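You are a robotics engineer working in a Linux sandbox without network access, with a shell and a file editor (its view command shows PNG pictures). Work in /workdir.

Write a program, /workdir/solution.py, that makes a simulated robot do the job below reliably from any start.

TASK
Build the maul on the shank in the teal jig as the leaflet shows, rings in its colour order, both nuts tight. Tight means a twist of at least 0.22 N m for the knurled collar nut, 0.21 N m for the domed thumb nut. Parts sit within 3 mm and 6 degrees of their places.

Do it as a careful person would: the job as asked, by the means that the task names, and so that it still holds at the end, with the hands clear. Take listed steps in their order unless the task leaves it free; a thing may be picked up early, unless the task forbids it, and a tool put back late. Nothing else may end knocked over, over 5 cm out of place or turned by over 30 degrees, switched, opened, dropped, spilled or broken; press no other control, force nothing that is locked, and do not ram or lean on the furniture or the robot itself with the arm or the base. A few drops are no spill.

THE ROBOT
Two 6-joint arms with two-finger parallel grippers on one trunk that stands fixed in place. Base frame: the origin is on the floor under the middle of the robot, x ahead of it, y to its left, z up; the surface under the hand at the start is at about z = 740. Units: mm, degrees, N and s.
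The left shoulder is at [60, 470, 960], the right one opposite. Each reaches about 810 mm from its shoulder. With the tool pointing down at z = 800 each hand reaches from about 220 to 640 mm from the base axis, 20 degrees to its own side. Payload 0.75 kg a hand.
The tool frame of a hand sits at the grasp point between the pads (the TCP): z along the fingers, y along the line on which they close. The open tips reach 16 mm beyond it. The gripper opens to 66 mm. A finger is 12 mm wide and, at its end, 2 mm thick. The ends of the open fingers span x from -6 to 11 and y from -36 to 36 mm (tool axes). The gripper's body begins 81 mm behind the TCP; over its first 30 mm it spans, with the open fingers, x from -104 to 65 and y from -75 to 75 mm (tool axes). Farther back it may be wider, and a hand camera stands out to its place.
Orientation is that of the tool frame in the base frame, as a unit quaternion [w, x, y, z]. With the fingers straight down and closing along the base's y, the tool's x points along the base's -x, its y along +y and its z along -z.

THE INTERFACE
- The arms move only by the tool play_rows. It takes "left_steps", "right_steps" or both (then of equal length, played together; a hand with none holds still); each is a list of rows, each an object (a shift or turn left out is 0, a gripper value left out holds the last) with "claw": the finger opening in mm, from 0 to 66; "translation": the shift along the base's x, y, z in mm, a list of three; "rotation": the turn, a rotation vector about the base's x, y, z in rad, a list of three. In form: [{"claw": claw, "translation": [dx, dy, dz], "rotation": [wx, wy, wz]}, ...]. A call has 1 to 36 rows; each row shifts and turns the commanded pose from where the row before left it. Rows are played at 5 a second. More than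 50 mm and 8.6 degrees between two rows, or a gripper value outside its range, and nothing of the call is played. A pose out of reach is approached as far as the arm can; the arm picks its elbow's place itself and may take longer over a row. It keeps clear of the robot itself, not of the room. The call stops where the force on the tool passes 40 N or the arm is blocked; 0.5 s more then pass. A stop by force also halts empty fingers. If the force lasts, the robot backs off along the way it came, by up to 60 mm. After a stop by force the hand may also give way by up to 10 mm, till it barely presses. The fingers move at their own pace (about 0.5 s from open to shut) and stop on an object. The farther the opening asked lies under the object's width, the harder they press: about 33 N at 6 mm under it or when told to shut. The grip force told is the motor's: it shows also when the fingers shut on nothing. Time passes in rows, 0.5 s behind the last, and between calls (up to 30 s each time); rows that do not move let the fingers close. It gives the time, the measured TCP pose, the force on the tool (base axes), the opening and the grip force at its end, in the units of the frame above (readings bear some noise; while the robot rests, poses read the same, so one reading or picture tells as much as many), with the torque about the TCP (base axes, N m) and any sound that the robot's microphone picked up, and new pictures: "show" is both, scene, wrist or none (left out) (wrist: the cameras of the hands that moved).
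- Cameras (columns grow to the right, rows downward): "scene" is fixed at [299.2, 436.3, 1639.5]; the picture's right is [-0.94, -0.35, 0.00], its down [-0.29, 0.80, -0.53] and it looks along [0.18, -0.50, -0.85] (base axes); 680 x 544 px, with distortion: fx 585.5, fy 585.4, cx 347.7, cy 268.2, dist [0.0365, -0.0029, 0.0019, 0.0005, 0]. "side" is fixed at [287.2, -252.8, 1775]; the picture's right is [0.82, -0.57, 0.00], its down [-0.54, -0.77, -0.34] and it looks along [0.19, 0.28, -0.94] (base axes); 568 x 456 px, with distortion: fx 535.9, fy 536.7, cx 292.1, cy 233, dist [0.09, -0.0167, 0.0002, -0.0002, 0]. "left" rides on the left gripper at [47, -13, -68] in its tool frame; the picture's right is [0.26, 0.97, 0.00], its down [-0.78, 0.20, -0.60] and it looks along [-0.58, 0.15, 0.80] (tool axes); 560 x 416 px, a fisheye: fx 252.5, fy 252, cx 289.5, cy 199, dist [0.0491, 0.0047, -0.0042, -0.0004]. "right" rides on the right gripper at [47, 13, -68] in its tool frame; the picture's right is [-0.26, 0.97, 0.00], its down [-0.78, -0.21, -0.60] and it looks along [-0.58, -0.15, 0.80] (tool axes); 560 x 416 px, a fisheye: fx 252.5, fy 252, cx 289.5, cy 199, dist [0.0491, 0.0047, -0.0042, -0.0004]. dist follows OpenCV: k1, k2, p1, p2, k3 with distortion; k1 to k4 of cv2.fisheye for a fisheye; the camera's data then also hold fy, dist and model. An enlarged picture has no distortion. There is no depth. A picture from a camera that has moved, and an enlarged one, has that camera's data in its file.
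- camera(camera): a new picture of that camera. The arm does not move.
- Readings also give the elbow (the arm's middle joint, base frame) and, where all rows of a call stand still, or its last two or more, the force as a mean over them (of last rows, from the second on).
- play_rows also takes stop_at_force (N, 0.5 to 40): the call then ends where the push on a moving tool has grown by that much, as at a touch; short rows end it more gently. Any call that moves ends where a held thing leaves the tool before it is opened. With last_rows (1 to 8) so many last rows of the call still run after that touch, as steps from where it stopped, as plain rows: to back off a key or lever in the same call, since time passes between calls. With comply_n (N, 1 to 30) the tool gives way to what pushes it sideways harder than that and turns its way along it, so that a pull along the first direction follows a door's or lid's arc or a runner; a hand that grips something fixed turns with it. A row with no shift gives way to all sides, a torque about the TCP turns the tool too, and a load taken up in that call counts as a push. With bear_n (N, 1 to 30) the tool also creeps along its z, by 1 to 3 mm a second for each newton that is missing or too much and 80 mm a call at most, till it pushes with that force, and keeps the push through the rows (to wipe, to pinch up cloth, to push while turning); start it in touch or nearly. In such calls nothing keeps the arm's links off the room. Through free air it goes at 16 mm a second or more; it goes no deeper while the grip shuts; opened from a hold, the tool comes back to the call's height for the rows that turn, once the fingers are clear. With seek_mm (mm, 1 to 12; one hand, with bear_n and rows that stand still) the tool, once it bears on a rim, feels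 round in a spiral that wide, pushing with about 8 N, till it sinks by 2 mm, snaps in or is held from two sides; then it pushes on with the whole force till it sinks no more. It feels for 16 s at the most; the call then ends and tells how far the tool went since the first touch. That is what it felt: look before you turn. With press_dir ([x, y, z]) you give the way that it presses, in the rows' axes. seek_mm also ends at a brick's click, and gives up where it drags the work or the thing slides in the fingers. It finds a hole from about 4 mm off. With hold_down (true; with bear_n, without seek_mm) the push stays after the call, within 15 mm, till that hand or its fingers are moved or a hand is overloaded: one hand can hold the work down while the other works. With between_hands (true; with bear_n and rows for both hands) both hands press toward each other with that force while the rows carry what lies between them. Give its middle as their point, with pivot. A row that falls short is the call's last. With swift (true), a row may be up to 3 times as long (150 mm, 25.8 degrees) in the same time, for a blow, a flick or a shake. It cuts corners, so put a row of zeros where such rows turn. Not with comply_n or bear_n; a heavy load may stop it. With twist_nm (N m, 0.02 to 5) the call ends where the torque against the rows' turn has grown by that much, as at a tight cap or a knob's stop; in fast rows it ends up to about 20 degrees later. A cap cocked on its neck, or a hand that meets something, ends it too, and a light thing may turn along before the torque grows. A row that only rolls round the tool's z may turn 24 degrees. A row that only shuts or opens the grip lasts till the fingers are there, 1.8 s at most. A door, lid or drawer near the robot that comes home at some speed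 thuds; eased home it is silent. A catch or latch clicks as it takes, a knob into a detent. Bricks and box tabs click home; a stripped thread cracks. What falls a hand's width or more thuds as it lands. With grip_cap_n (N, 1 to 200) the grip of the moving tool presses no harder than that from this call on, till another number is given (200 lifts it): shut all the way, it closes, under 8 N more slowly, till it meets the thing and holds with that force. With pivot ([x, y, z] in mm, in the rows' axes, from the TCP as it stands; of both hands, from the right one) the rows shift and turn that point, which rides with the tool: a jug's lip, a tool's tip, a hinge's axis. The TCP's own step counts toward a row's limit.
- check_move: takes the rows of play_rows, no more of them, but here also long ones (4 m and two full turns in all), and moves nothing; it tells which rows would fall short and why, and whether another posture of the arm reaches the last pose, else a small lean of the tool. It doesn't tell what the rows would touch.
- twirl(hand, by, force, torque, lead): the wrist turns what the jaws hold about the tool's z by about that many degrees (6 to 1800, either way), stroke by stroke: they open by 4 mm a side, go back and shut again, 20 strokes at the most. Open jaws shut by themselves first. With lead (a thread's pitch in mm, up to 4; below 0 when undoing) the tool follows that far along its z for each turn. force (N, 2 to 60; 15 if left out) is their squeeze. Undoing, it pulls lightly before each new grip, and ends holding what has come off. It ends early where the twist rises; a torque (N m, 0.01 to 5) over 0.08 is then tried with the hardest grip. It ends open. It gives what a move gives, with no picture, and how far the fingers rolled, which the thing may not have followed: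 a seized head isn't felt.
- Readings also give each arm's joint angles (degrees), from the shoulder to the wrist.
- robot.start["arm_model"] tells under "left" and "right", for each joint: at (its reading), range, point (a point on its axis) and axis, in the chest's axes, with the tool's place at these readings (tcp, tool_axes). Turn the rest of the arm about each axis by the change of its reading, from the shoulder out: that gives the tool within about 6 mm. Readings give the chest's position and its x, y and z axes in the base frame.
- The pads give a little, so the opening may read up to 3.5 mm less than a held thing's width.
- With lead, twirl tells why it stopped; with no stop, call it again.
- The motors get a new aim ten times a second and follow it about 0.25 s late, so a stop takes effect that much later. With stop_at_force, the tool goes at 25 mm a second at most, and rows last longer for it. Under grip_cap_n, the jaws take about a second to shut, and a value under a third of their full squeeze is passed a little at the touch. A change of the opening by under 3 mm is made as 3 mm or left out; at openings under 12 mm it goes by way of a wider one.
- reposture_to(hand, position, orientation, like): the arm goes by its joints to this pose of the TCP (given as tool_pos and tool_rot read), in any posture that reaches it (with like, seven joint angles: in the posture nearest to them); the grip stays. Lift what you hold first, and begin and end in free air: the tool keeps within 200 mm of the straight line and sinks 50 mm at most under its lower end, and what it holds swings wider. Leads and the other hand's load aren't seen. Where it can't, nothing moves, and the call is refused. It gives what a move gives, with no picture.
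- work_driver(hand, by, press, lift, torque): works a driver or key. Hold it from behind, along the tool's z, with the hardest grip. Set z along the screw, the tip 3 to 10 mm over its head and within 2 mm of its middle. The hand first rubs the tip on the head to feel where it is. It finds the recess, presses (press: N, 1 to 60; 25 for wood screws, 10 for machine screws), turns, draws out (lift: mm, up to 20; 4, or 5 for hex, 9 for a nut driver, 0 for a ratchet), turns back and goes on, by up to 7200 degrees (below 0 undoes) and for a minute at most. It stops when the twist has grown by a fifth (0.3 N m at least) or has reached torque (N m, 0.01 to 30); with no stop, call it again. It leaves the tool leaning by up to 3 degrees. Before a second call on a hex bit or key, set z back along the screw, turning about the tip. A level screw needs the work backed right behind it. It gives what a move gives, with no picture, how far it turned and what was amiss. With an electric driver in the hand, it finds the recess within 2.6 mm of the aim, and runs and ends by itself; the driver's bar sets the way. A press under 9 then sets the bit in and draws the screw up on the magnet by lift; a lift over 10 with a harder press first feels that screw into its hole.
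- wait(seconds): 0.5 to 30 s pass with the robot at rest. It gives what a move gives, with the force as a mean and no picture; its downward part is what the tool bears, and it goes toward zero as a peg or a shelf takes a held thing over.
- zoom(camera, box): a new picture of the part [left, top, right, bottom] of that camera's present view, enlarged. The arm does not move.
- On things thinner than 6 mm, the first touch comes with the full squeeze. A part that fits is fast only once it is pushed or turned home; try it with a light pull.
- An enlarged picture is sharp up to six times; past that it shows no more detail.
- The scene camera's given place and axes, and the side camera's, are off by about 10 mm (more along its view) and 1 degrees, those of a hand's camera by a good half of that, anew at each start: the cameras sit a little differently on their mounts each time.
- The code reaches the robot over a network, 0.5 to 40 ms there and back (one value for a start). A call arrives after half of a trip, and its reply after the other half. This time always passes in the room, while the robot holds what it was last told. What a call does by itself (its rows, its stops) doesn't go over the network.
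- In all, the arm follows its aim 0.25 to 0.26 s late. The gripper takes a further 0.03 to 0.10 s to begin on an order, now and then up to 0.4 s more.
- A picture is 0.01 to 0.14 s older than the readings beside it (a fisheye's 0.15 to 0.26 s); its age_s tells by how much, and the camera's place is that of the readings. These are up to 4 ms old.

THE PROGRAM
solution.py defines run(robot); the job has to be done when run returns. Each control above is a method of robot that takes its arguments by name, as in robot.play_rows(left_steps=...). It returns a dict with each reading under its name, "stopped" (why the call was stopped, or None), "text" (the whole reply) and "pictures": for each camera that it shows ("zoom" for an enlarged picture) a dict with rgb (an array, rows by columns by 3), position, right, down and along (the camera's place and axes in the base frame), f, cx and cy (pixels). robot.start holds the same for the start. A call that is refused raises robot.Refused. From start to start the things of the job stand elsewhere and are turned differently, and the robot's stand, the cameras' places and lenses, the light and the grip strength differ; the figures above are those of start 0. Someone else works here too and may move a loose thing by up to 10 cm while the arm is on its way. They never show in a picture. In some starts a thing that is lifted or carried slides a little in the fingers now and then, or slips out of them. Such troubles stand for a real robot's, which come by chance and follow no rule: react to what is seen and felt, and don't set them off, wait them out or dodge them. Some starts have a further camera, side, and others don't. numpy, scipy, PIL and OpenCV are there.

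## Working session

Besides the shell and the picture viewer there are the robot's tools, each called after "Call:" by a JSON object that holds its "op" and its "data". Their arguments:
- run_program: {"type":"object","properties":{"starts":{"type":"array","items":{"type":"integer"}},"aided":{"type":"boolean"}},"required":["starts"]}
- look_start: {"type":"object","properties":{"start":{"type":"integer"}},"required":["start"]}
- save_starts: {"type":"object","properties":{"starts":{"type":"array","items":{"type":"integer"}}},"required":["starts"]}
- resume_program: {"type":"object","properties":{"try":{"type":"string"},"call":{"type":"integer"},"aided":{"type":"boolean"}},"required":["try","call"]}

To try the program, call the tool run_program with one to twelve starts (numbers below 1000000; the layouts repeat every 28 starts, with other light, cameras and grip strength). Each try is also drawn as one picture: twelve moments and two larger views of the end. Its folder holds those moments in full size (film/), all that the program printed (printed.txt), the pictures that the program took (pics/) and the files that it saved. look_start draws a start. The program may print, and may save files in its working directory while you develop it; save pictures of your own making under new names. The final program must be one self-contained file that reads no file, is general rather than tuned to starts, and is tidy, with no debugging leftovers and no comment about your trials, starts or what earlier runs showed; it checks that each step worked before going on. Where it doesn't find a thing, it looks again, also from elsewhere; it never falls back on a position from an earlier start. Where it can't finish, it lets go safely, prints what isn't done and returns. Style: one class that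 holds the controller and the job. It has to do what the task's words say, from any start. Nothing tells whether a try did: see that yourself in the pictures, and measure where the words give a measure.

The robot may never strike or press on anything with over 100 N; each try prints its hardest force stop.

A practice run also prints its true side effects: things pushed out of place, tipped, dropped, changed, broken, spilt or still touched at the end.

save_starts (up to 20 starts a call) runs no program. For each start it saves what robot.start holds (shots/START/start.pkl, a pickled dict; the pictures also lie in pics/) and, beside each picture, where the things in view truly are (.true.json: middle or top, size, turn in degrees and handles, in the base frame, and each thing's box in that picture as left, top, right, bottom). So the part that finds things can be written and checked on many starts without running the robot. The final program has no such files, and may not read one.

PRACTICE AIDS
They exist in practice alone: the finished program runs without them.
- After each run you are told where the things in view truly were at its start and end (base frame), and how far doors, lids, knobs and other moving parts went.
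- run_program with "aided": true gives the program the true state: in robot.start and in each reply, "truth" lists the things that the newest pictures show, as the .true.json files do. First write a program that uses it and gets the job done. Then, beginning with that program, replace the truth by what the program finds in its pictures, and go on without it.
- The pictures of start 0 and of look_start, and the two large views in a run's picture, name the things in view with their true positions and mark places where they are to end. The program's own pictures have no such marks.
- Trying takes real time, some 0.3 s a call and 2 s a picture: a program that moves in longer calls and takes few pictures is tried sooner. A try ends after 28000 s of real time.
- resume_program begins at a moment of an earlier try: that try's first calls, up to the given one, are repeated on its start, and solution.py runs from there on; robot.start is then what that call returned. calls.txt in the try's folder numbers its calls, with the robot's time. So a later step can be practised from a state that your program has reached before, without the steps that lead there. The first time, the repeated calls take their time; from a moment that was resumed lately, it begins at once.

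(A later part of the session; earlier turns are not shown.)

```bash
cd /workdir; cat src/f_job.py
```

```text
    # ------------------------------------------------------------ surveying

    def prepare(self, arm):
        view = make_view(arm.picture)
        view.eye, view.axes = arm.eye, arm.eye_axes
        fit_mount(view, arm.opening)
        arm.eye, arm.eye_axes = arm.mount = view.eye, view.axes
        inward = -np.sign(arm.shoulder[1])
        arm.spots = [at_height(arm.shoulder + radius * level(np.radians(bearing) * inward), BOARD_Z) for radius, bearing in SCAN]
        arm.home = arm.post = posture(arm, leaning(10), at_height(arm.shoulder + 360 * level(0.5 * inward), 1020))
        self.reposture(arm, arm.home)

    def take_stock(self, view, centre, reach):
        """Adds the parts in a view to its arm's things and sightings."""
        arm = view.arm
        parts = detect(view, centre, reach)
        for part in parts:
            known = [t for t in arm.things if t.name == part.name and np.linalg.norm((t.base - part.base)[:2]) < 45]
            if not known:
                known = [Record(name=part.name, base=at_height(part.base, BOARD_Z + KINDS[part.name].rest))]
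                arm.things += known
            arm.sightings.append(sighting(view, part, known[0]))
            if part is max(parts, key=lambda p: p.merit + p.share + (unit(p.base - view.eye) @ view.axes)[2]):
                close = self.look_closely(arm, part.base, KINDS[part.name])
                sharp = fit_part([close], KINDS[part.name].profile, part.base, 10, 0.06)
                arm.sightings += [sighting(close, sharp, known[0])] if sharp.score > 0.5 else []
        if arm.sightings:
            calibrate(arm)

    def survey_parts(self, arm):
        """Finds the parts on an arm's side, and calibrates the arm on them."""
        for spot in arm.spots:
            self.take_stock(self.look_at(arm, spot, 370, 8), spot, 180)
            if len(arm.things) >= 3:
                break
        require(arm.things, "no parts are to be seen")
        for distance, lean, swing in ((250, 5, 0), (220, 25, 35), (220, 25, -35), (230, 25, 0), (210, 42, 0)):
            centre = np.median([thing.base for thing in arm.things], axis=0)
            view = self.look_at(arm, centre, distance, lean, swing)
            if view:
                self.take_stock(view, centre, 140)
        self.move(arm, arm.home)

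    def find_shank(self, arm):
        """Looks for the teal jig, and gives the foot of the shank in it."""
        for spot in arm.spots[1:]:
            jig, share = teal_spot(self.look_at(arm, spot, 400, 18))
            view = self.look_at(arm, at_height(jig, 800), 300, 25) if share > 0.25 else None
            if view:
                return best_place([view], SHANK, at_height(teal_spot(view)[0], SEAT_Z), (24, 24, 0))
        raise RuntimeError("the teal jig is nowhere to be seen")

    def survey_shank(self, arm):
        """Calibrates an arm on the shank."""
        arm.shank = Record(base=self.find_shank(arm))
        for height, distance, lean, swing in ((850, 200, 35, 0), (890, 170, 30, 45), (890, 170, 30, -45), (900, 160, 45, 0)):
            view = self.look_at(arm, at_height(arm.shank.base, height), distance, lean, swing)
            if view:
                shank = fit_part([view], SHANK, best_place([view], SHANK, arm.shank.base, (8, 8, 0)), np.array([10, 10, 3]), 0.03)
                self.trace("sh", None, None, shank, off=shank.base - arm.shank.base)
                if shank.score > 0.25:
                    arm.sightings.append(sighting(view, shank, arm.shank))
                    calibrate(arm)
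        self.move(arm, arm.home)
        self.trace("survey", errors=np.degrees(arm.errors * ERROR_SPREAD), shank=arm.shank.base, res=np.percentile(calibrate(arm), [50, 90, 100]))
        require(any(seen.thing is arm.shank for seen in arm.sightings), "there is no shank in the jig")

    def survey(self):
        """Lets both arms look round, corrects their waists so that they see the shank in one place, and pools their finds."""
        for arm in self.arms:
            self.survey_parts(arm)
            self.survey_shank(arm)
        left, right = self.arms
        for _ in range(3):
            sweeps = [np.cross(arm.axes[0], arm.shank.base - arm.points[0])[:2] for arm in self.arms]
            angles = np.linalg.solve(np.column_stack([sweeps[0], -sweeps[1]]), (right.shank.base - left.shank.base)[:2])
            for arm, angle in zip(self.arms, angles):
                arm.offset[0] += angle
                for thing in arm.things + [arm.shank]:
                    thing.base = arm.points[0] + turn(angle * arm.axes[0]) @ (thing.base - arm.points[0])
        self.shank = left.shank.base
        self.things = [thing for arm in self.arms for thing in arm.things if sum(s.thing is thing for s in arm.sightings) > 1]
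        for arm in self.arms:
            arm.outward = level(heading_of(self.shank - arm.shoulder))
            beyond = at_height(self.shank + 6 * arm.outward, TIP_Z + 30)
            arm.lean = next((lean for lean in range(35, 55) if posture(arm, leaning(lean, PAD), beyond) is not None), 55)
            arm.post = posture(arm, leaning(45, PAD), beyond - 186 * arm.outward)
        self.trace("joined", shank=self.shank, lean=[a.lean for a in self.arms], things=" ".join(t.name[:3] for t in self.things))

    def search(self, name, near):
        """Looks over the table for a part, beginning near a place, and renews the list of things on the way."""
        spots = [(min(self.arms, key=lambda arm: np.linalg.norm(arm.shoulder - near)), at_height(near, BOARD_Z))]
        spots += [(arm, spot) for arm in self.arms for spot in arm.spots]
        for arm, spot in sorted(spots, key=lambda item: np.linalg.norm((item[1] - near)[:2])):
            self.go(self.other(arm), self.other(arm).home)
            view = self.look_at(arm, spot, 340, 8) or self.look_at(arm, spot, 400, 25)
            for part in detect(view, spot, 180) if view else []:
                self.things = [thing for thing in self.things if np.linalg.norm((thing.base - part.base)[:2]) > 24]
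                self.things.append(Record(name=part.name, base=part.base + (BOARD_Z - part.base[2]) * (part.base - view.eye) / (part.base - view.eye)[2]))
            self.trace("search", [view] if view else None, spot=spot, things=" ".join(t.name[:3] for t in self.things))
            if any(thing.name == name for thing in self.things):
                return
        raise RuntimeError("it is nowhere to be seen")

    # ------------------------------------------------------------ fetching

    def go(self, arm, q):
        if np.abs(arm.q - q).max() > 0.05:
            self.move(arm, q, rest=1)

    @staticmethod
    def hold_for(arm, sort, rest=0.0):
        """The hold on a part's base that keeps the fingertips just clear of the ground, which is rest below it."""
        hold = leaning(arm.lean, PAD)
        hold.point -= max(sort.grip, PAD_OVER_TIP + 1 - rest) * hold.up
        return hold

    def pick(self, name):
        """Picks up a part with the nearer arm, which it gives."""
        sort = KINDS[name]
        if not any(thing.name == name for thing in self.things):
            self.search(name, self.last_seen)
        thing = next(thing for thing in self.things if thing.name == name)
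        self.things = [other for other in self.things if other is not thing]
        self.last_seen = thing.base
        for arm in self.arms:
            self.go(arm, arm.post)
        arm = min(self.arms, key=lambda arm: np.linalg.norm(arm.shoulder - thing.base))
        hold = self.hold_for(arm, sort, sort.rest)
        self.bring(arm, hold, thing.base + 40 * UP, claw=min(66, 2 * sort.radius + 16), rest=1)
        view = self.look(arm)
        base = best_place([view], sort.profile, thing.base, (16, 16, 6), step=2)
        views = [view, self.look_closely(arm, base, sort)]
        part = fit_part(views, sort.profile, best_place(views, sort.profile, base, (5, 5, 5)), np.array([20, 20, 3]), 0.005, thing.base)
        self.trace("pick", views[1:], sort.profile, part, off=part.base - thing.base, colour=colour_miss(view, sort, part.base), other=min(colour_miss(view, k, part.base) for n, k in KINDS.items() if "ring" in n and n != name))
        require(part.score > 0.4 and colour_miss(view, sort, part.base) < 3.5, "it isn't where it was")
        self.bring(arm, hold, part.base + 10 * UP, speed=60)
        for _ in range(3):
            miss = self.bring(arm, hold, part.base, speed=20)
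            self.trace("down", miss=miss)
            if miss[2] < 1.2 and np.linalg.norm(miss) < 2.5:
                break
        arm.load = Record(name=name, sort=sort, hold=hold, base=part.base)
        self.shut(arm, sort)
        self.trace("grip", width=arm.opening, ff=self.reply[arm.side + "_finger_force"])
        self.bring(arm, hold, part.base + 35 * UP, speed=60)
        self.check_grip(arm, sort)
        return arm

    # ------------------------------------------------------------ threading

    def bare_shank(self):
        """The profile of the shank above the parts that are on it."""
        foot = self.top + 4 - SEAT_Z
        return np.vstack([(np.interp(foot, SHANK[:, 1], SHANK[:, 0]), foot), SHANK[SHANK[:, 1] > foot]])

    def see_held(self, hand, base, axis, sort):
        """The held part near base as one hand's camera sees it, and that view."""
        view = self.look_closely(hand, base, sort, below=40)
        rough = best_place([view], sort.profile, base, (7, 7, 7), 1.4, axis)
        part = fit_part([view], sort.profile, rough, 2, 0.04, base, axis)
        self.trace("held", [view], sort.profile, part, off=part.base - base)
        require(part.score > 0.3, "it has slid in the fingers")
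        return part, view

    def see_tip(self, view, part, sort):
        """The shank's tip in a view that shows a held part over it."""
        view.blocks.append(block(view, outline(sort.profile + [1, 0], part.base - UP, part.axis, view.eye)[0]))
        rough = best_place([view], self.bare_shank(), self.shank, (6, 6, 4))
        shank = fit_part([view], self.bare_shank(), rough, 2, 0.008, self.shank)
        self.trace("shank", [view], self.bare_shank(), shank, off=shank.base + (TIP_Z - SEAT_Z) * shank.axis - at_height(self.shank, TIP_Z))
        require(shank.score > 0.15, "the shank isn't where it was")
        return shank.base + (TIP_Z - SEAT_Z) * shank.axis

    def measure(self, arm):
        """Finds how the part sits in the hand. Gives the place of the shank's tip as this arm reckons it,
        and by how much the other arm's camera sees things elsewhere."""
        load = arm.load
        tcp, tool = true_chain(arm, arm.q)[:2]
        own, own_view = self.see_held(arm, held_at(arm, load.hold), tool @ load.hold.up, load.sort)
        other, other_view = self.see_held(self.other(arm), own.base, own.axis, load.sort)
        load.hold = Record(point=(own.base - tcp) @ tool, up=own.axis @ tool)
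        shift = other.base - own.base
        tips = self.see_tip(own_view, own, load.sort), self.see_tip(other_view, other, load.sort) - shift
        sideways = [unit(np.cross(UP, own.base - view.eye)) for view in (own_view, other_view)]
        return np.linalg.solve(sideways + [UP], [sideways[0] @ tips[0], sideways[1] @ tips[1], tips[1][2]]), shift

    def slip_over_tip(self, arm):
        """Centres the held part over the shank and lowers it a little way; tells whether it went on."""
        load, sort = arm.load, arm.load.sort
        self.bring(arm, load.hold, at_height(self.shank, TIP_Z + 15), speed=100, rest=1)
        self.check_grip(arm, sort)
        tip, shift = self.measure(arm)
        self.trace("tip", tip=tip, shift=shift)
        self.shank = at_height(tip, SEAT_Z)
        for tries_left in (2, 1, 0):
            miss = self.bring(arm, load.hold, tip + 5 * UP, speed=20)
            self.trace("over", miss=miss)
            if np.linalg.norm(miss[:2]) < 1.2 or not tries_left:
                break
            self.bring(arm, load.hold, tip + 14 * UP, speed=40)
        miss = self.bring(arm, load.hold, tip - min(11, TIP_Z + 4 - self.top - sort.travel) * UP, speed=20, learn=False, rest=1)
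        part = self.see_held(self.other(arm), held_at(arm, load.hold) + shift, UP, sort)[0]
        self.trace("on", miss=miss, depth=(tip + shift - part.base)[2], force=self.reply[arm.side + "_contact_force"])
        return (tip + shift - part.base)[2] > 1.7

    def thread(self, arm):
        """Puts the held part on the shank and lowers it to its seat, or a nut to the start of its thread."""
        load, sort = arm.load, arm.load.sort
        self.bring(arm, load.hold, at_height(self.shank - 80 * arm.outward, TIP_Z + 16))
        require(any(self.slip_over_tip(arm) for _ in range(3)), "it doesn't go over the shank's tip")
        seat = at_height(self.shank, self.top + (sort.travel - 3 if sort.pitch else 2 + sort.rest / 2))
        height = held_at(arm, load.hold)[2]
        while height > seat[2]:
            height = max(height - 30, seat[2])
            miss = self.bring(arm, load.hold, at_height(seat, height), speed=50, learn=False)
            self.trace("in", height=height, miss=miss, force=self.reply[arm.side + "_contact_force"])
            require(miss[2] < 10, "it sticks on the shank")
        if sort.pitch:
            self.go(self.other(arm), self.other(arm).home)
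            self.swing(arm, load.hold, seat, -60)
        self.open(arm, 2 * sort.radius + 16)

    def clear(self, arm):
        """Takes a hand away from the work and to its post. A part that it still holds goes back to where it lay."""
        load = arm.load
        hold = load.hold if load else leaning(arm.lean, PAD)
        place = held_at(arm, hold)
        at_shank = np.linalg.norm((place - self.shank)[:2]) < 40
        if load and arm.opening > 8:
            if at_shank:
                self.bring(arm, hold, at_height(place, TIP_Z + 16), speed=60, learn=False)
                self.bring(arm, hold, at_height(place - 80 * arm.outward, TIP_Z + 16))
            self.bring(arm, hold, load.base + 35 * UP)
            self.bring(arm, hold, load.base + 2 * UP, speed=30, learn=False)
            self.things.append(load)
            at_shank = False
        if load or arm.opening < 38:
            self.last_seen = held_at(arm, hold)
            self.open(arm, 56 + 10 * (arm.opening > 40))
        if at_shank or held_at(arm, hold)[2] < TIP_Z - 50:
            tool = true_chain(arm, arm.q)[1]
            back = (15 * UP - 50 * unit(at_height(tool[:, 2], 0))) if at_shank else 35 * UP
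            hold = Record(point=PAD, up=tool[2])
            self.move(arm, solve(arm, arm.q, hold, held_at(arm, hold) + back), speed=80)
        self.go(arm, arm.post)

    def is_on_shank(self, name):
        """Whether a hand's camera sees a part on top of the stack, or a nut at the start of its thread."""
        sort = KINDS[name]
        seat = at_height(self.shank, self.top + sort.travel)
        for arm in self.arms:
            view = self.look_closely(arm, seat, sort)
            part = fit_part([view], sort.profile, best_place([view], sort.profile, seat, (5, 5, 4)), 2, 0.02, seat)
            self.trace("seat", [view], sort.profile, part, off=part.base - seat, colour=colour_miss(view, sort, part.base))
            if part.score > 0.38 and abs(part.base[2] - seat[2]) < 5:
                return True
        return False

    def add(self, name):
        """Fetches a part and threads it on the shank; tells whether it is there."""
        self.attempt(name, lambda: self.thread(self.pick(name)))
        return self.is_on_shank(name)

    # ------------------------------------------------------------ screwing

    def regrip(self, arm, hold, base, sort, swing, force):
        """Swings the open hand back round a nut, looks where the nut is and grips it; gives its base."""
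        self.open(arm, 2 * sort.radius + 12)
        miss = self.swing(arm, hold, base, swing) and held_at(arm, hold) - base
        view = self.look_closely(arm, base, sort)
        nut = fit_part([view], sort.profile, best_place([view], sort.profile, base, (6, 6, 6)), 3, 0.03)
        self.trace("nut", [view] if nut.score < 0.45 else None, sort.profile, nut, base=nut.base, miss=miss, **self.nut_state(arm))
        require(nut.score > 0.3, "the nut isn't where it was")
        if np.linalg.norm(held_at(arm, hold) - nut.base) > 2.5:
            self.swing(arm, hold, nut.base, swing)
        self.shut(arm, sort, force)
        self.shank = at_height(nut.base, SEAT_Z)
        return nut.base

    def twist(self, arm):
        return self.reply[arm.side + "_torque"][2]

    def screw(self, name):
        """Runs the nut on the shank down in strokes and tightens it; tells whether it is seated and tight."""
        sort = KINDS[name]
        arm = min(self.arms, key=lambda arm: np.linalg.norm(arm.shoulder - self.shank))
        hold = self.hold_for(arm, sort)
        base = at_height(self.shank, self.top + sort.travel)
        self.go(self.other(arm), self.other(arm).home)
        self.bring(arm, hold, base - 50 * arm.outward + 15 * UP, claw=2 * sort.radius + 12, rest=1)
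        view = self.look_closely(arm, base, sort, below=sort.travel)
        base = best_place([view], sort.profile, base - sort.travel / 2 * UP, (3, 3, sort.travel / 2 + 3))
        self.bring(arm, hold, base, speed=50)
        reach = next((s for s in (60, 50, 40) if all(swing_path(arm, arm.q, hold, base + 6 * UP, end) for end in (-s - 2, s + 2))), 30)
        for _ in range(int(1.5 * sort.travel / sort.pitch * 180 / reach)):
            base = self.regrip(arm, hold, base, sort, reach, 400 / sort.radius)
            gap = base[2] - self.top
            for swing in np.linspace(reach, -reach, 4 if gap < 3 else 2)[1:]:
                sunk = base - sort.pitch * (reach - swing) / 360 * UP
                binds = not self.swing(arm, hold, sunk, swing, twist_nm=0.15) or self.twist(arm) > 0.26
                self.trace("turn", swing=swing, miss=held_at(arm, hold) - sunk, **self.nut_state(arm))
                if binds or np.linalg.norm((held_at(arm, hold) - sunk)[:2]) > 3.5:
                    if gap < 5 and self.tighten(arm, hold, sunk, sort):
                        return True
                    break
        return False

    def tighten(self, arm, hold, base, sort):
        """Turns a seated nut on in small steps with the hardest grip; tells whether it twice bore the twist asked.
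        The pads may slip over the knurl, so the highest twist of a stroke counts."""
        for _ in range(2):
            base = self.regrip(arm, hold, base, sort, 21, 200)
            twists = []
            for swing in range(18, -22, -3):
                self.swing(arm, hold, base, swing)
                twists.append(self.twist(arm))
                self.trace("step", miss=held_at(arm, hold) - base, **self.nut_state(arm))
                if twists[-1] > sort.twist + 0.18:
                    break
            self.trace("tight", twists=twists)
            if max(twists) < sort.twist + 0.06:
                return False
        return True

    # ------------------------------------------------------------ the job

    def attempt(self, name, step):
        """Does a step and then clears the hands. Gives the step's result, or False after a setback."""
        try:
            result = step()
        except (RuntimeError, self.robot.Refused) as setback:
            print(f"Setback with the {name}: {setback}")
            self.trace("SETBACK", why=str(setback))
            result = False
        for arm in sorted(self.arms, key=lambda arm: chain(arm, arm.q)[0][2]):
            self.clear(arm)
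        return result

    def build(self):
        for arm in self.arms:
            self.prepare(arm)
        self.survey()
        self.last_seen = self.shank
        self.assemble(0)

    def assemble(self, first):
        for index, name in list(enumerate(LEAFLET))[first:]:
            self.save(f"s{index}")
            self.trace("== " + name)
            require(any(self.add(name) for _ in range(5)), f"the {name} isn't on the shank")
            if KINDS[name].pitch:
                self.save(f"n{index}")
                require(any(self.attempt(name, lambda: self.screw(name)) for _ in range(3)), f"the {name} isn't tight")
            self.top += KINDS[name].height
        for arm in self.arms:
            self.go(arm, arm.home)
```

```bash
cd /workdir; ls runs | tail -20; for s in 10 11 12 13 14 15 16 17; do echo "== $s"; grep -E " (tight|SETBACK|ODD|CRASH)" runs/021_start$s/trace.txt | grep -v "torque grew" | cut -c1-260; done
```

```text
017_start5
018_start3
018_start5
019_start10
019_start11
019_start12
019_start7
019_start8
019_start9
020_start10
020_start3
020_start4
021_start10
021_start11
021_start12
021_start13
021_start14
021_start15
021_start16
021_start17
== 10
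552 tight twists=[0.43]
558 tight twists=[0.51]
1217 tight twists=[0.21 0.19 0.20 0.26 0.28 0.26 0.25 0.39 0.34 0.41]
1239 tight twists=[0.35 0.28 0.34 0.23 0.19 0.13 0.11 0.08 0.20 0.32 0.26 0.40]
== 11
248 ODD text=stopped in row 7 (right hand): the held thing left the tool; the commanded pose is now the measured one
248 SETBACK why=stopped in row 7 (right hand): the held thing left the tool; the commanded pose is now the measured one
616 tight twists=[0.47]
622 tight twists=[0.60]
937 SETBACK why=it isn't where it was
1321 tight twists=[0.16 0.21 0.27 0.27 0.33 0.28 0.32 0.33 0.26 0.27 0.22 0.16 0.13 0.14]
1346 tight twists=[0.27 0.20 0.12 0.12 0.15 0.16 0.32 0.28 0.36 0.26 0.34 0.22 0.25 0.21]
== 12
536 tight twists=[0.23 0.41]
542 tight twists=[0.43]
1187 tight twists=[0.17 0.29 0.25 0.23 0.18 0.22 0.16 0.13 0.11 0.05 0.20 0.31 0.27 0.34]
1211 tight twists=[0.11 0.23 0.26 0.32 0.35 0.24 0.21 0.21 0.21 0.15 0.14 0.13 0.16 0.25]
== 13
556 tight twists=[0.35 0.60]
562 tight twists=[0.51]
901 SETBACK why=it has slid in the fingers
922 SETBACK why=it isn't where it was
1322 tight twists=[0.17 0.18 0.15 0.22 0.21 0.21 0.21 0.30 0.36 0.34 0.31 0.31 0.33 0.30]
1344 tight twists=[0.37 0.30 0.33 0.29 0.28 0.21 0.16 0.09 0.16 0.28 0.39 0.40]
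== 14
547 tight twists=[0.30 0.51]
553 tight twists=[0.55]
1208 tight twists=[0.22 0.35 0.32 0.30 0.46]
1223 tight twists=[0.13 0.12 0.19 0.34 0.32 0.34 0.40]
== 15
561 tight twists=[0.42]
567 tight twists=[0.48]
1251 tight twists=[0.31 0.28 0.29 0.32 0.36 0.36 0.38 0.30 0.31 0.22 0.23 0.20 0.11 0.07]
1267 tight twists=[0.28 0.28 0.15 0.12 0.19 0.37 0.38 0.45]
== 16
544 tight twists=[0.43]
553 tight twists=[0.39 0.28 0.50]
636 SETBACK why=it isn't where it was
859 SETBACK why=it has slid in the fingers
1038 CRASH tb=Traceback (most recent call last):
== 17
2 ODD text=head pan, tilt: [-16.6, 44.4]
3 ODD text=head pan, tilt: [-16.6, 44.4]
5 ODD text=head pan, tilt: [-16.6, 44.4]
13 ODD text=head pan, tilt: [-16.6, 44.4]
20 ODD text=head pan, tilt: [-16.6, 44.4]
30 ODD text=head pan, tilt: [-16.6, 44.4]
38 ODD text=head pan, tilt: [-16.6, 44.4]
45 ODD text=head pan, tilt: [-16.6, 44.4]
54 ODD text=head pan, tilt: [-16.6, 44.4]
56 ODD text=head pan, tilt: [-16.6, 44.4]
59 ODD text=head pan, tilt: [-16.6, 44.4]
61 ODD text=head pan, tilt: [-16.6, 44.4]
64 ODD text=head pan, tilt: [-16.6, 44.4]
68 ODD text=head pan, tilt: [-16.6, 44.4]
70 ODD text=head pan, tilt: [-16.6, 44.4]
78 ODD text=head pan, tilt: [-16.6, 44.4]
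86 ODD text=head pan, tilt: [-16.6, 44.4]
97 ODD text=head pan, tilt: [-16.6, 44.4]
105 ODD text=head pan, tilt: [-16.6, 44.4]
112 ODD text=head pan, tilt: [-16.6, 44.4]
120 ODD text=head pan, tilt: [-16.6, 44.4]
122 ODD text=head pan, tilt: [-16.6, 44.4]
124 ODD text=head pan, tilt: [-16.6, 44.4]
126 ODD text=head pan, tilt: [-16.6, 44.4]
130 ODD text=head pan, tilt: [-16.6, 44.4]
136 ODD text=head pan, tilt: [-16.6, 44.4]
140 ODD text=head pan, tilt: [-16.6, 44.4]
144 ODD text=head pan, tilt: [-16.6, 44.4]
147 ODD text=head pan, tilt: [-16.6, 44.4]
151 ODD text=head pan, tilt: [-16.6, 44.4]
154 ODD text=head pan, tilt: [-16.6, 44.4]
156 ODD text=head pan, tilt: [-16.6, 44.4]
158 ODD text=head pan, tilt: [-16.6, 44.4]
159 ODD text=head pan, tilt: [-16.6, 44.4]
160 ODD text=head pan, tilt: [-16.6, 44.4]
161 ODD text=head pan, tilt: [-16.6, 44.4]
163 ODD text=head pan, tilt: [-16.6, 44.4]
166 ODD text=head pan, tilt: [-16.6, 44.4]
168 ODD text=head pan, tilt: [-16.6, 44.4]
170 ODD text=head pan, tilt: [-16.6, 44.4]
173 ODD text=head pan, tilt: [-16.6, 44.4]
175 ODD text=head pan, tilt: [-16.6, 44.4]
177 ODD text=head pan, tilt: [-16.6, 44.4]
179 ODD text=head pan, tilt: [-16.6, 44.4]
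181 ODD text=head pan, tilt: [-16.6, 44.4]
183 ODD text=head pan, tilt: [-16.6, 44.4]
185 ODD text=head pan, tilt: [-16.6, 44.4]
186 ODD text=head pan, tilt: [-16.6, 44.4]
186 ODD text=head pan, tilt: [-16.6, 44.4]
189 ODD text=head pan, tilt: [-16.6, 44.4]
191 ODD text=head pan, tilt: [-16.6, 44.4]
195 ODD text=head pan, tilt: [-16.6, 44.4]
197 ODD text=head pan, tilt: [-16.6, 44.4]
199 ODD text=head pan, tilt: [-16.6, 44.4]
200 ODD text=head pan, tilt: [-16.6, 44.4]
202 ODD text=head pan, tilt: [-16.6, 44.4]
205 ODD text=head pan, tilt: [-16.6, 44.4]
208 ODD text=head pan, tilt: [-16.6, 44.4]
210 ODD text=head pan, tilt: [-16.6, 44.4]
212 ODD text=head pan, tilt: [-16.6, 44.4]
214 ODD text=head pan, tilt: [-16.6, 44.4]
216 ODD text=head pan, tilt: [-16.6, 44.4]
218 ODD text=head pan, tilt: [-16.6, 44.4]
220 ODD text=head pan, tilt: [-16.6, 44.4]
222 ODD text=head pan, tilt: [-16.6, 44.4]
224 ODD text=head pan, tilt: [-16.6, 44.4]
225 ODD text=head pan, tilt: [-16.6, 44.4]
226 ODD text=head pan, tilt: [-16.6, 44.4]
228 ODD text=head pan, tilt: [-16.6, 44.4]
231 ODD text=head pan, tilt: [-16.6, 44.4]
234 ODD text=head pan, tilt: [-16.6, 44.4]
236 ODD text=head pan, tilt: [-16.6, 44.4]
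238 ODD text=head pan, tilt: [-16.6, 44.4]
239 ODD text=head pan, tilt: [-16.6, 44.4]
241 ODD text=head pan, tilt: [-16.6, 44.4]
243 ODD text=head pan, tilt: [-16.6, 44.4]
246 ODD text=head pan, tilt: [-16.6, 44.4]
248 ODD text=head pan, tilt: [-16.6, 44.4]
250 ODD text=head pan, tilt: [-16.6, 44.4]
251 ODD text=head pan, tilt: [-16.6, 44.4]
254 ODD text=head pan, tilt: [-16.6, 44.4]
256 ODD text=head pan, tilt: [-16.6, 44.4]
258 ODD text=head pan, tilt: [-16.6, 44.4]
260 ODD text=head pan, tilt: [-16.6, 44.4]
261 ODD text=head pan, tilt: [-16.6, 44.4]
265 ODD text=head pan, tilt: [-16.6, 44.4]
267 ODD text=head pan, tilt: [-16.6, 44.4]
269 ODD text=head pan, tilt: [-16.6, 44.4]
270 ODD text=head pan, tilt: [-16.6, 44.4]
272 ODD text=head pan, tilt: [-16.6, 44.4]
276 ODD text=head pan, tilt: [-16.6, 44.4]
279 ODD text=head pan, tilt: [-16.6, 44.4]
283 ODD text=head pan, tilt: [-16.6, 44.4]
286 ODD text=head pan, tilt: [-16.6, 44.4]
288 ODD text=head pan, tilt: [-16.6, 44.4]
289 ODD text=head pan, tilt: [-16.6, 44.4]
290 ODD text=head pan, tilt: [-16.6, 44.4]
293 ODD text=head pan, tilt: [-16.6, 44.4]
295 ODD text=head pan, tilt: [-16.6, 44.4]
301 ODD text=head pan, tilt: [-16.6, 44.4]
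303 ODD text=head pan, tilt: [-16.6, 44.4]
304 ODD text=head pan, tilt: [-16.6, 44.4]
308 ODD text=head pan, tilt: [-16.6, 44.4]
310 ODD text=head pan, tilt: [-16.6, 44.4]
316 ODD text=head pan, tilt: [-16.6, 44.4]
318 ODD text=head pan, tilt: [-16.6, 44.4]
318 ODD text=head pan, tilt: [-16.6, 44.4]
323 ODD text=head pan, tilt: [-16.6, 44.4]
325 ODD text=head pan, tilt: [-16.6, 44.4]
331 ODD text=head pan, tilt: [-16.6, 44.4]
333 ODD text=head pan, tilt: [-16.6, 44.4]
333 ODD text=head pan, tilt: [-16.6, 44.4]
338 ODD text=head pan, tilt: [-16.6, 44.4]
340 ODD text=head pan, tilt: [-16.6, 44.4]
347 ODD text=head pan, tilt: [-16.6, 44.4]
348 ODD text=head pan, tilt: [-16.6, 44.4]
349 ODD text=head pan, tilt: [-16.6, 44.4]
353 ODD text=head pan, tilt: [-16.6, 44.4]
355 ODD text=head pan, tilt: [-16.6, 44.4]
362 ODD text=head pan, tilt: [-16.6, 44.4]
364 ODD text=head pan, tilt: [-16.6, 44.4]
364 ODD text=head pan, tilt: [-16.6, 44.4]
369 ODD text=head pan, tilt: [-16.6, 44.4]
370 ODD text=head pan, tilt: [-16.6, 44.4]
375 ODD text=head pan, tilt: [-16.6, 44.4]
376 ODD text=head pan, tilt: [-16.6, 44.4]
377 ODD text=head pan, tilt: [-16.6, 44.4]
382 ODD text=head pan, tilt: [-16.6, 44.4]
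383 ODD text=head pan, tilt: [-16.6, 44.4]
390 ODD text=head pan, tilt: [-16.6, 44.4]
391 ODD text=head pan, tilt: [-16.6, 44.4]
392 ODD text=head pan, tilt: [-16.6, 44.4]
396 ODD text=head pan, tilt: [-16.6, 44.4]
398 ODD text=head pan, tilt: [-16.6, 44.4]
402 ODD text=head pan, tilt: [-16.6, 44.4]
404 ODD text=head pan, tilt: [-16.6, 44.4]
405 ODD text=head pan, tilt: [-16.6, 44.4]
409 ODD text=head pan, tilt: [-16.6, 44.4]
411 ODD text=head pan, tilt: [-16.6, 44.4]
416 ODD text=head pan, tilt: [-16.6, 44.4]
418 ODD text=head pan, tilt: [-16.6, 44.4]
418 ODD text=head pan, tilt: [-16.6, 44.4]
423 ODD text=head pan, tilt: [-16.6, 44.4]
425 ODD text=head pan, tilt: [-16.6, 44.4]
430 ODD text=head pan, tilt: [-16.6, 44.4]
432 ODD text=head pan, tilt: [-16.6, 44.4]
432 ODD text=head pan, tilt: [-16.6, 44.4]
437 ODD text=head pan, tilt: [-16.6, 44.4]
438 ODD text=head pan, tilt: [-16.6, 44.4]
445 ODD text=head pan, tilt: [-16.6, 44.4]
447 ODD text=head pan, tilt: [-16.6, 44.4]
448 ODD text=head pan, tilt: [-16.6, 44.4]
452 ODD text=head pan, tilt: [-16.6, 44.4]
454 ODD text=head pan, tilt: [-16.6, 44.4]
460 ODD text=head pan, tilt: [-16.6, 44.4]
461 ODD text=head pan, tilt: [-16.6, 44.4]
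462 ODD text=head pan, tilt: [-16.6, 44.4]
466 ODD text=head pan, tilt: [-16.6, 44.4]
468 ODD text=head pan, tilt: [-16.6, 44.4]
474 ODD text=head pan, tilt: [-16.6, 44.4]
476 ODD text=head pan, tilt: [-16.6, 44.4]
477 ODD text=head pan, tilt: [-16.6, 44.4]
481 ODD text=head pan, tilt: [-16.6, 44.4]
483 ODD text=head pan, tilt: [-16.6, 44.4]
487 ODD text=head pan, tilt: [-16.6, 44.4]
488 ODD text=head pan, tilt: [-16.6, 44.4]
489 ODD text=head pan, tilt: [-16.6, 44.4]
494 ODD text=head pan, tilt: [-16.6, 44.4]
495 ODD text=head pan, tilt: [-16.6, 44.4]
502 ODD text=head pan, tilt: [-16.6, 44.4]
504 ODD text=head pan, tilt: [-16.6, 44.4]
504 ODD text=head pan, tilt: [-16.6, 44.4]
509 ODD text=head pan, tilt: [-16.6, 44.4]
510 ODD text=head pan, tilt: [-16.6, 44.4]
514 ODD text=head pan, tilt: [-16.6, 44.4]
516 ODD text=head pan, tilt: [-16.6, 44.4]
519 ODD text=head pan, tilt: [-16.6, 44.4]
520 ODD text=head pan, tilt: [-16.6, 44.4]
520 ODD text=head pan, tilt: [-16.6, 44.4]
525 ODD text=head pan, tilt: [-16.6, 44.4]
527 ODD text=head pan, tilt: [-16.6, 44.4]
530 ODD text=head pan, tilt: [-16.6, 44.4]
532 ODD text=head pan, tilt: [-16.6, 44.4]
534 ODD text=head pan, tilt: [-16.6, 44.4]
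536 ODD text=head pan, tilt: [-16.6, 44.4]
537 ODD text=head pan, tilt: [-16.6, 44.4]
541 ODD text=head pan, tilt: [-16.6, 44.4]
543 ODD text=head pan, tilt: [-16.6, 44.4]
546 ODD text=head pan, tilt: [-16.6, 44.4]
549 ODD text=head pan, tilt: [-16.6, 44.4]
550 ODD text=head pan, tilt: [-16.6, 44.4]
552 ODD text=head pan, tilt: [-16.6, 44.4]
553 ODD text=head pan, tilt: [-16.6, 44.4]
554 ODD text=head pan, tilt: [-16.6, 44.4]
554 tight twists=[0.42]
555 ODD text=head pan, tilt: [-16.6, 44.4]
556 ODD text=head pan, tilt: [-16.6, 44.4]
558 ODD text=head pan, tilt: [-16.6, 44.4]
559 ODD text=head pan, tilt: [-16.6, 44.4]
560 ODD text=head pan, tilt: [-16.6, 44.4]
560 tight twists=[0.46]
561 ODD text=head pan, tilt: [-16.6, 44.4]
562 ODD text=head pan, tilt: [-16.6, 44.4]
564 ODD text=head pan, tilt: [-16.6, 44.4]
567 ODD text=head pan, tilt: [-16.6, 44.4]
570 ODD text=head pan, tilt: [-16.6, 44.4]
574 ODD text=head pan, tilt: [-16.6, 44.4]
576 ODD text=head pan, tilt: [-16.6, 44.4]
578 ODD text=head pan, tilt: [-16.6, 44.4]
579 ODD text=head pan, tilt: [-16.6, 44.4]
580 ODD text=head pan, tilt: [-16.6, 44.4]
584 ODD text=head pan, tilt: [-16.6, 44.4]
587 ODD text=head pan, tilt: [-16.6, 44.4]
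589 ODD text=head pan, tilt: [-16.6, 44.4]
591 ODD text=head pan, tilt: [-16.6, 44.4]
592 ODD text=head pan, tilt: [-16.6, 44.4]
594 ODD text=head pan, tilt: [-16.6, 44.4]
596 ODD text=head pan, tilt: [-16.6, 44.4]
598 ODD text=head pan, tilt: [-16.6, 44.4]
600 ODD text=head pan, tilt: [-16.6, 44.4]
602 ODD text=head pan, tilt: [-16.6, 44.4]
604 ODD text=head pan, tilt: [-16.6, 44.4]
605 ODD text=head pan, tilt: [-16.6, 44.4]
606 ODD text=head pan, tilt: [-16.6, 44.4]
607 ODD text=head pan, tilt: [-16.6, 44.4]
609 ODD text=head pan, tilt: [-16.6, 44.4]
612 ODD text=head pan, tilt: [-16.6, 44.4]
615 ODD text=head pan, tilt: [-16.6, 44.4]
617 ODD text=head pan, tilt: [-16.6, 44.4]
619 ODD text=head pan, tilt: [-16.6, 44.4]
621 ODD text=head pan, tilt: [-16.6, 44.4]
623 ODD text=head pan, tilt: [-16.6, 44.4]
626 ODD text=head pan, tilt: [-16.6, 44.4]
628 ODD text=head pan, tilt: [-16.6, 44.4]
631 ODD text=head pan, tilt: [-16.6, 44.4]
632 ODD text=head pan, tilt: [-16.6, 44.4]
634 ODD text=head pan, tilt: [-16.6, 44.4]
636 ODD text=head pan, tilt: [-16.6, 44.4]
639 ODD text=head pan, tilt: [-16.6, 44.4]
641 ODD text=head pan, tilt: [-16.6, 44.4]
642 ODD text=head pan, tilt: [-16.6, 44.4]
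644 ODD text=head pan, tilt: [-16.6, 44.4]
644 ODD text=head pan, tilt: [-16.6, 44.4]
646 ODD text=head pan, tilt: [-16.6, 44.4]
649 ODD text=head pan, tilt: [-16.6, 44.4]
652 ODD text=head pan, tilt: [-16.6, 44.4]
655 ODD text=head pan, tilt: [-16.6, 44.4]
657 ODD text=head pan, tilt: [-16.6, 44.4]
658 ODD text=head pan, tilt: [-16.6, 44.4]
660 ODD text=head pan, tilt: [-16.6, 44.4]
663 ODD text=head pan, tilt: [-16.6, 44.4]
666 ODD text=head pan, tilt: [-16.6, 44.4]
668 ODD text=head pan, tilt: [-16.6, 44.4]
670 ODD text=head pan, tilt: [-16.6, 44.4]
672 ODD text=head pan, tilt: [-16.6, 44.4]
674 ODD text=head pan, tilt: [-16.6, 44.4]
676 ODD text=head pan, tilt: [-16.6, 44.4]
678 ODD text=head pan, tilt: [-16.6, 44.4]
680 ODD text=head pan, tilt: [-16.6, 44.4]
681 ODD text=head pan, tilt: [-16.6, 44.4]
682 ODD text=head pan, tilt: [-16.6, 44.4]
684 ODD text=head pan, tilt: [-16.6, 44.4]
686 ODD text=head pan, tilt: [-16.6, 44.4]
689 ODD text=head pan, tilt: [-16.6, 44.4]
691 ODD text=head pan, tilt: [-16.6, 44.4]
693 ODD text=head pan, tilt: [-16.6, 44.4]
694 ODD text=head pan, tilt: [-16.6, 44.4]
696 ODD text=head pan, tilt: [-16.6, 44.4]
699 ODD text=head pan, tilt: [-16.6, 44.4]
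702 ODD text=head pan, tilt: [-16.6, 44.4]
704 ODD text=head pan, tilt: [-16.6, 44.4]
706 ODD text=head pan, tilt: [-16.6, 44.4]
709 ODD text=head pan, tilt: [-16.6, 44.4]
710 ODD text=head pan, tilt: [-16.6, 44.4]
712 ODD text=head pan, tilt: [-16.6, 44.4]
713 ODD text=head pan, tilt: [-16.6, 44.4]
714 ODD text=head pan, tilt: [-16.6, 44.4]
716 ODD text=head pan, tilt: [-16.6, 44.4]
718 ODD text=head pan, tilt: [-16.6, 44.4]
722 ODD text=head pan, tilt: [-16.6, 44.4]
724 ODD text=head pan, tilt: [-16.6, 44.4]
725 ODD text=head pan, tilt: [-16.6, 44.4]
727 ODD text=head pan, tilt: [-16.6, 44.4]
729 ODD text=head pan, tilt: [-16.6, 44.4]
732 ODD text=head pan, tilt: [-16.6, 44.4]
734 ODD text=head pan, tilt: [-16.6, 44.4]
737 ODD text=head pan, tilt: [-16.6, 44.4]
738 ODD text=head pan, tilt: [-16.6, 44.4]
741 ODD text=head pan, tilt: [-16.6, 44.4]
742 ODD text=head pan, tilt: [-16.6, 44.4]
744 ODD text=head pan, tilt: [-16.6, 44.4]
746 ODD text=head pan, tilt: [-16.6, 44.4]
749 ODD text=head pan, tilt: [-16.6, 44.4]
750 ODD text=head pan, tilt: [-16.6, 44.4]
752 ODD text=head pan, tilt: [-16.6, 44.4]
752 ODD text=head pan, tilt: [-16.6, 44.4]
754 ODD text=head pan, tilt: [-16.6, 44.4]
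757 ODD text=head pan, tilt: [-16.6, 44.4]
760 ODD text=head pan, tilt: [-16.6, 44.4]
763 ODD text=head pan, tilt: [-16.6, 44.4]
765 ODD text=head pan, tilt: [-16.6, 44.4]
766 ODD text=head pan, tilt: [-16.6, 44.4]
768 ODD text=head pan, tilt: [-16.6, 44.4]
770 ODD text=head pan, tilt: [-16.6, 44.4]
773 ODD text=head pan, tilt: [-16.6, 44.4]
776 ODD text=head pan, tilt: [-16.6, 44.4]
778 ODD text=head pan, tilt: [-16.6, 44.4]
779 ODD text=head pan, tilt: [-16.6, 44.4]
781 ODD text=head pan, tilt: [-16.6, 44.4]
783 ODD text=head pan, tilt: [-16.6, 44.4]
786 ODD text=head pan, tilt: [-16.6, 44.4]
787 ODD text=head pan, tilt: [-16.6, 44.4]
788 ODD text=head pan, tilt: [-16.6, 44.4]
789 ODD text=head pan, tilt: [-16.6, 44.4]
791 ODD text=head pan, tilt: [-16.6, 44.4]
794 ODD text=head pan, tilt: [-16.6, 44.4]
797 ODD text=head pan, tilt: [-16.6, 44.4]
799 ODD text=head pan, tilt: [-16.6, 44.4]
801 ODD text=head pan, tilt: [-16.6, 44.4]
802 ODD text=head pan, tilt: [-16.6, 44.4]
804 ODD text=head pan, tilt: [-16.6, 44.4]
807 ODD text=head pan, tilt: [-16.6, 44.4]
810 ODD text=head pan, tilt: [-16.6, 44.4]
812 ODD text=head pan, tilt: [-16.6, 44.4]
815 ODD text=head pan, tilt: [-16.6, 44.4]
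817 ODD text=head pan, tilt: [-16.6, 44.4]
818 ODD text=head pan, tilt: [-16.6, 44.4]
820 ODD text=head pan, tilt: [-16.6, 44.4]
820 ODD text=head pan, tilt: [-16.6, 44.4]
822 ODD text=head pan, tilt: [-16.6, 44.4]
825 ODD text=head pan, tilt: [-16.6, 44.4]
828 ODD text=head pan, tilt: [-16.6, 44.4]
830 ODD text=head pan, tilt: [-16.6, 44.4]
832 ODD text=head pan, tilt: [-16.6, 44.4]
833 ODD text=head pan, tilt: [-16.6, 44.4]
835 ODD text=head pan, tilt: [-16.6, 44.4]
838 ODD text=head pan, tilt: [-16.6, 44.4]
841 ODD text=head pan, tilt: [-16.6, 44.4]
843 ODD text=head pan, tilt: [-16.6, 44.4]
845 ODD text=head pan, tilt: [-16.6, 44.4]
848 ODD text=head pan, tilt: [-16.6, 44.4]
849 ODD text=head pan, tilt: [-16.6, 44.4]
849 ODD text=head pan, tilt: [-16.6, 44.4]
852 ODD text=head pan, tilt: [-16.6, 44.4]
854 ODD text=head pan, tilt: [-16.6, 44.4]
857 ODD text=head pan, tilt: [-16.6, 44.4]
860 ODD text=head pan, tilt: [-16.6, 44.4]
862 ODD text=head pan, tilt: [-16.6, 44.4]
863 ODD text=head pan, tilt: [-16.6, 44.4]
865 ODD text=head pan, tilt: [-16.6, 44.4]
868 ODD text=head pan, tilt: [-16.6, 44.4]
871 ODD text=head pan, tilt: [-16.6, 44.4]
873 ODD text=head pan, tilt: [-16.6, 44.4]
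874 ODD text=head pan, tilt: [-16.6, 44.4]
877 ODD text=head pan, tilt: [-16.6, 44.4]
879 ODD text=head pan, tilt: [-16.6, 44.4]
881 ODD text=head pan, tilt: [-16.6, 44.4]
882 ODD text=head pan, tilt: [-16.6, 44.4]
882 ODD text=head pan, tilt: [-16.6, 44.4]
885 ODD text=head pan, tilt: [-16.6, 44.4]
887 ODD text=head pan, tilt: [-16.6, 44.4]
890 ODD text=head pan, tilt: [-16.6, 44.4]
892 ODD text=head pan, tilt: [-16.6, 44.4]
894 ODD text=head pan, tilt: [-16.6, 44.4]
895 ODD text=head pan, tilt: [-16.6, 44.4]
896 ODD text=head pan, tilt: [-16.6, 44.4]
898 ODD text=head pan, tilt: [-16.6, 44.4]
901 ODD text=head pan, tilt: [-16.6, 44.4]
903 ODD text=head pan, tilt: [-16.6, 44.4]
906 ODD text=head pan, tilt: [-16.6, 44.4]
908 ODD text=head pan, tilt: [-16.6, 44.4]
909 ODD text=head pan, tilt: [-16.6, 44.4]
912 ODD text=head pan, tilt: [-16.6, 44.4]
913 ODD text=head pan, tilt: [-16.6, 44.4]
914 ODD text=head pan, tilt: [-16.6, 44.4]
915 ODD text=head pan, tilt: [-16.6, 44.4]
917 ODD text=head pan, tilt: [-16.6, 44.4]
920 ODD text=head pan, tilt: [-16.6, 44.4]
923 ODD text=head pan, tilt: [-16.6, 44.4]
925 ODD text=head pan, tilt: [-16.6, 44.4]
927 ODD text=head pan, tilt: [-16.6, 44.4]
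928 ODD text=head pan, tilt: [-16.6, 44.4]
930 ODD text=head pan, tilt: [-16.6, 44.4]
932 ODD text=head pan, tilt: [-16.6, 44.4]
935 ODD text=head pan, tilt: [-16.6, 44.4]
937 ODD text=head pan, tilt: [-16.6, 44.4]
939 ODD text=head pan, tilt: [-16.6, 44.4]
941 ODD text=head pan, tilt: [-16.6, 44.4]
942 ODD text=head pan, tilt: [-16.6, 44.4]
945 ODD text=head pan, tilt: [-16.6, 44.4]
948 ODD text=head pan, tilt: [-16.6, 44.4]
950 ODD text=head pan, tilt: [-16.6, 44.4]
951 ODD text=head pan, tilt: [-16.6, 44.4]
953 ODD text=head pan, tilt: [-16.6, 44.4]
957 ODD text=head pan, tilt: [-16.6, 44.4]
960 ODD text=head pan, tilt: [-16.6, 44.4]
963 ODD text=head pan, tilt: [-16.6, 44.4]
966 ODD text=head pan, tilt: [-16.6, 44.4]
969 ODD text=head pan, tilt: [-16.6, 44.4]
970 ODD text=head pan, tilt: [-16.6, 44.4]
970 ODD text=head pan, tilt: [-16.6, 44.4]
973 ODD text=head pan, tilt: [-16.6, 44.4]
975 ODD text=head pan, tilt: [-16.6, 44.4]
982 ODD text=head pan, tilt: [-16.6, 44.4]
983 ODD text=head pan, tilt: [-16.6, 44.4]
983 ODD text=head pan, tilt: [-16.6, 44.4]
988 ODD text=head pan, tilt: [-16.6, 44.4]
990 ODD text=head pan, tilt: [-16.6, 44.4]
997 ODD text=head pan, tilt: [-16.6, 44.4]
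998 ODD text=head pan, tilt: [-16.6, 44.4]
999 ODD text=head pan, tilt: [-16.6, 44.4]
1004 ODD text=head pan, tilt: [-16.6, 44.4]
1006 ODD text=head pan, tilt: [-16.6, 44.4]
1007 ODD text=head pan, tilt: [-16.6, 44.4]
1012 ODD text=head pan, tilt: [-16.6, 44.4]
1013 ODD text=head pan, tilt: [-16.6, 44.4]
1013 ODD text=head pan, tilt: [-16.6, 44.4]
1018 ODD text=head pan, tilt: [-16.6, 44.4]
1020 ODD text=head pan, tilt: [-16.6, 44.4]
1026 ODD text=head pan, tilt: [-16.6, 44.4]
1027 ODD text=head pan, tilt: [-16.6, 44.4]
1028 ODD text=head pan, tilt: [-16.6, 44.4]
1032 ODD text=head pan, tilt: [-16.6, 44.4]
1034 ODD text=head pan, tilt: [-16.6, 44.4]
1041 ODD text=head pan, tilt: [-16.6, 44.4]
1043 ODD text=head pan, tilt: [-16.6, 44.4]
1043 ODD text=head pan, tilt: [-16.6, 44.4]
1048 ODD text=head pan, tilt: [-16.6, 44.4]
1050 ODD text=head pan, tilt: [-16.6, 44.4]
1056 ODD text=head pan, tilt: [-16.6, 44.4]
1058 ODD text=head pan, tilt: [-16.6, 44.4]
1058 ODD text=head pan, tilt: [-16.6, 44.4]
1063 ODD text=head pan, tilt: [-16.6, 44.4]
1065 ODD text=head pan, tilt: [-16.6, 44.4]
1072 ODD text=head pan, tilt: [-16.6, 44.4]
1073 ODD text=head pan, tilt: [-16.6, 44.4]
1074 ODD text=head pan, tilt: [-16.6, 44.4]
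1078 ODD text=head pan, tilt: [-16.6, 44.4]
1080 ODD text=head pan, tilt: [-16.6, 44.4]
1086 ODD text=head pan, tilt: [-16.6, 44.4]
1087 ODD text=head pan, tilt: [-16.6, 44.4]
1088 ODD text=head pan, tilt: [-16.6, 44.4]
1092 ODD text=head pan, tilt: [-16.6, 44.4]
1094 ODD text=head pan, tilt: [-16.6, 44.4]
1101 ODD text=head pan, tilt: [-16.6, 44.4]
1102 ODD text=head pan, tilt: [-16.6, 44.4]
1103 ODD text=head pan, tilt: [-16.6, 44.4]
1108 ODD text=head pan, tilt: [-16.6, 44.4]
1109 ODD text=head pan, tilt: [-16.6, 44.4]
1115 ODD text=head pan, tilt: [-16.6, 44.4]
1116 ODD text=head pan, tilt: [-16.6, 44.4]
1117 ODD text=head pan, tilt: [-16.6, 44.4]
1122 ODD text=head pan, tilt: [-16.6, 44.4]
1123 ODD text=head pan, tilt: [-16.6, 44.4]
1130 ODD text=head pan, tilt: [-16.6, 44.4]
1131 ODD text=head pan, tilt: [-16.6, 44.4]
1132 ODD text=head pan, tilt: [-16.6, 44.4]
1137 ODD text=head pan, tilt: [-16.6, 44.4]
1138 ODD text=head pan, tilt: [-16.6, 44.4]
1145 ODD text=head pan, tilt: [-16.6, 44.4]
1146 ODD text=head pan, tilt: [-16.6, 44.4]
1147 ODD text=head pan, tilt: [-16.6, 44.4]
1151 ODD text=head pan, tilt: [-16.6, 44.4]
1153 ODD text=head pan, tilt: [-16.6, 44.4]
1154 ODD text=head pan, tilt: [-16.6, 44.4]
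1159 ODD text=head pan, tilt: [-16.6, 44.4]
1160 ODD text=head pan, tilt: [-16.6, 44.4]
1161 ODD text=head pan, tilt: [-16.6, 44.4]
1165 ODD text=head pan, tilt: [-16.6, 44.4]
1167 ODD text=head pan, tilt: [-16.6, 44.4]
1174 ODD text=head pan, tilt: [-16.6, 44.4]
1175 ODD text=head pan, tilt: [-16.6, 44.4]
1176 ODD text=head pan, tilt: [-16.6, 44.4]
1181 ODD text=head pan, tilt: [-16.6, 44.4]
1183 ODD text=head pan, tilt: [-16.6, 44.4]
1190 ODD text=head pan, tilt: [-16.6, 44.4]
1191 ODD text=head pan, tilt: [-16.6, 44.4]
1192 ODD text=head pan, tilt: [-16.6, 44.4]
1196 ODD text=head pan, tilt: [-16.6, 44.4]
1198 ODD text=head pan, tilt: [-16.6, 44.4]
1204 ODD text=head pan, tilt: [-16.6, 44.4]
1205 ODD text=head pan, tilt: [-16.6, 44.4]
1206 ODD text=head pan, tilt: [-16.6, 44.4]
1210 ODD text=head pan, tilt: [-16.6, 44.4]
1212 ODD text=head pan, tilt: [-16.6, 44.4]
1215 ODD text=head pan, tilt: [-16.6, 44.4]
1218 ODD text=head pan, tilt: [-16.6, 44.4]
1220 ODD text=head pan, tilt: [-16.6, 44.4]
1222 ODD text=head pan, tilt: [-16.6, 44.4]
1222 ODD text=head pan, tilt: [-16.6, 44.4]
1227 ODD text=head pan, tilt: [-16.6, 44.4]
1228 ODD text=head pan, tilt: [-16.6, 44.4]
1232 ODD text=head pan, tilt: [-16.6, 44.4]
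1235 ODD text=head pan, tilt: [-16.6, 44.4]
1238 ODD text=head pan, tilt: [-16.6, 44.4]
1239 ODD text=head pan, tilt: [-16.6, 44.4]
1240 ODD text=head pan, tilt: [-16.6, 44.4]
1243 ODD text=head pan, tilt: [-16.6, 44.4]
1245 ODD text=head pan, tilt: [-16.6, 44.4]
1246 ODD text=head pan, tilt: [-16.6, 44.4]
1247 ODD text=head pan, tilt: [-16.6, 44.4]
1249 ODD text=head pan, tilt: [-16.6, 44.4]
1250 ODD text=head pan, tilt: [-16.6, 44.4]
1251 ODD text=head pan, tilt: [-16.6, 44.4]
1251 tight twists=[0.09 0.24 0.28 0.34 0.47]
1252 ODD text=head pan, tilt: [-16.6, 44.4]
1253 ODD text=head pan, tilt: [-16.6, 44.4]
1255 ODD text=head pan, tilt: [-16.6, 44.4]
1256 ODD text=head pan, tilt: [-16.6, 44.4]
1257 ODD text=head pan, tilt: [-16.6, 44.4]
1259 ODD text=head pan, tilt: [-16.6, 44.4]
1260 ODD text=head pan, tilt: [-16.6, 44.4]
1261 ODD text=head pan, tilt: [-16.6, 44.4]
1263 ODD text=head pan, tilt: [-16.6, 44.4]
1264 ODD text=head pan, tilt: [-16.6, 44.4]
1265 ODD text=head pan, tilt: [-16.6, 44.4]
1267 ODD text=head pan, tilt: [-16.6, 44.4]
1268 ODD text=head pan, tilt: [-16.6, 44.4]
1269 ODD text=head pan, tilt: [-16.6, 44.4]
1271 ODD text=head pan, tilt: [-16.6, 44.4]
1272 ODD text=head pan, tilt: [-16.6, 44.4]
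1273 ODD text=head pan, tilt: [-16.6, 44.4]
1275 ODD text=head pan, tilt: [-16.6, 44.4]
1275 tight twists=[0.15 0.09 0.21 0.33 0.34 0.32 0.27 0.31 0.27 0.32 0.23 0.21 0.17 0.09]
1276 ODD text=head pan, tilt: [-16.6, 44.4]
1277 ODD text=head pan, tilt: [-16.6, 44.4]
1279 ODD text=head pan, tilt: [-16.6, 44.4]
1282 ODD text=head pan, tilt: [-16.6, 44.4]
1285 ODD text=head pan, tilt: [-16.6, 44.4]
1288 ODD text=head pan, tilt: [-16.6, 44.4]
1291 ODD text=head pan, tilt: [-16.6, 44.4]
```

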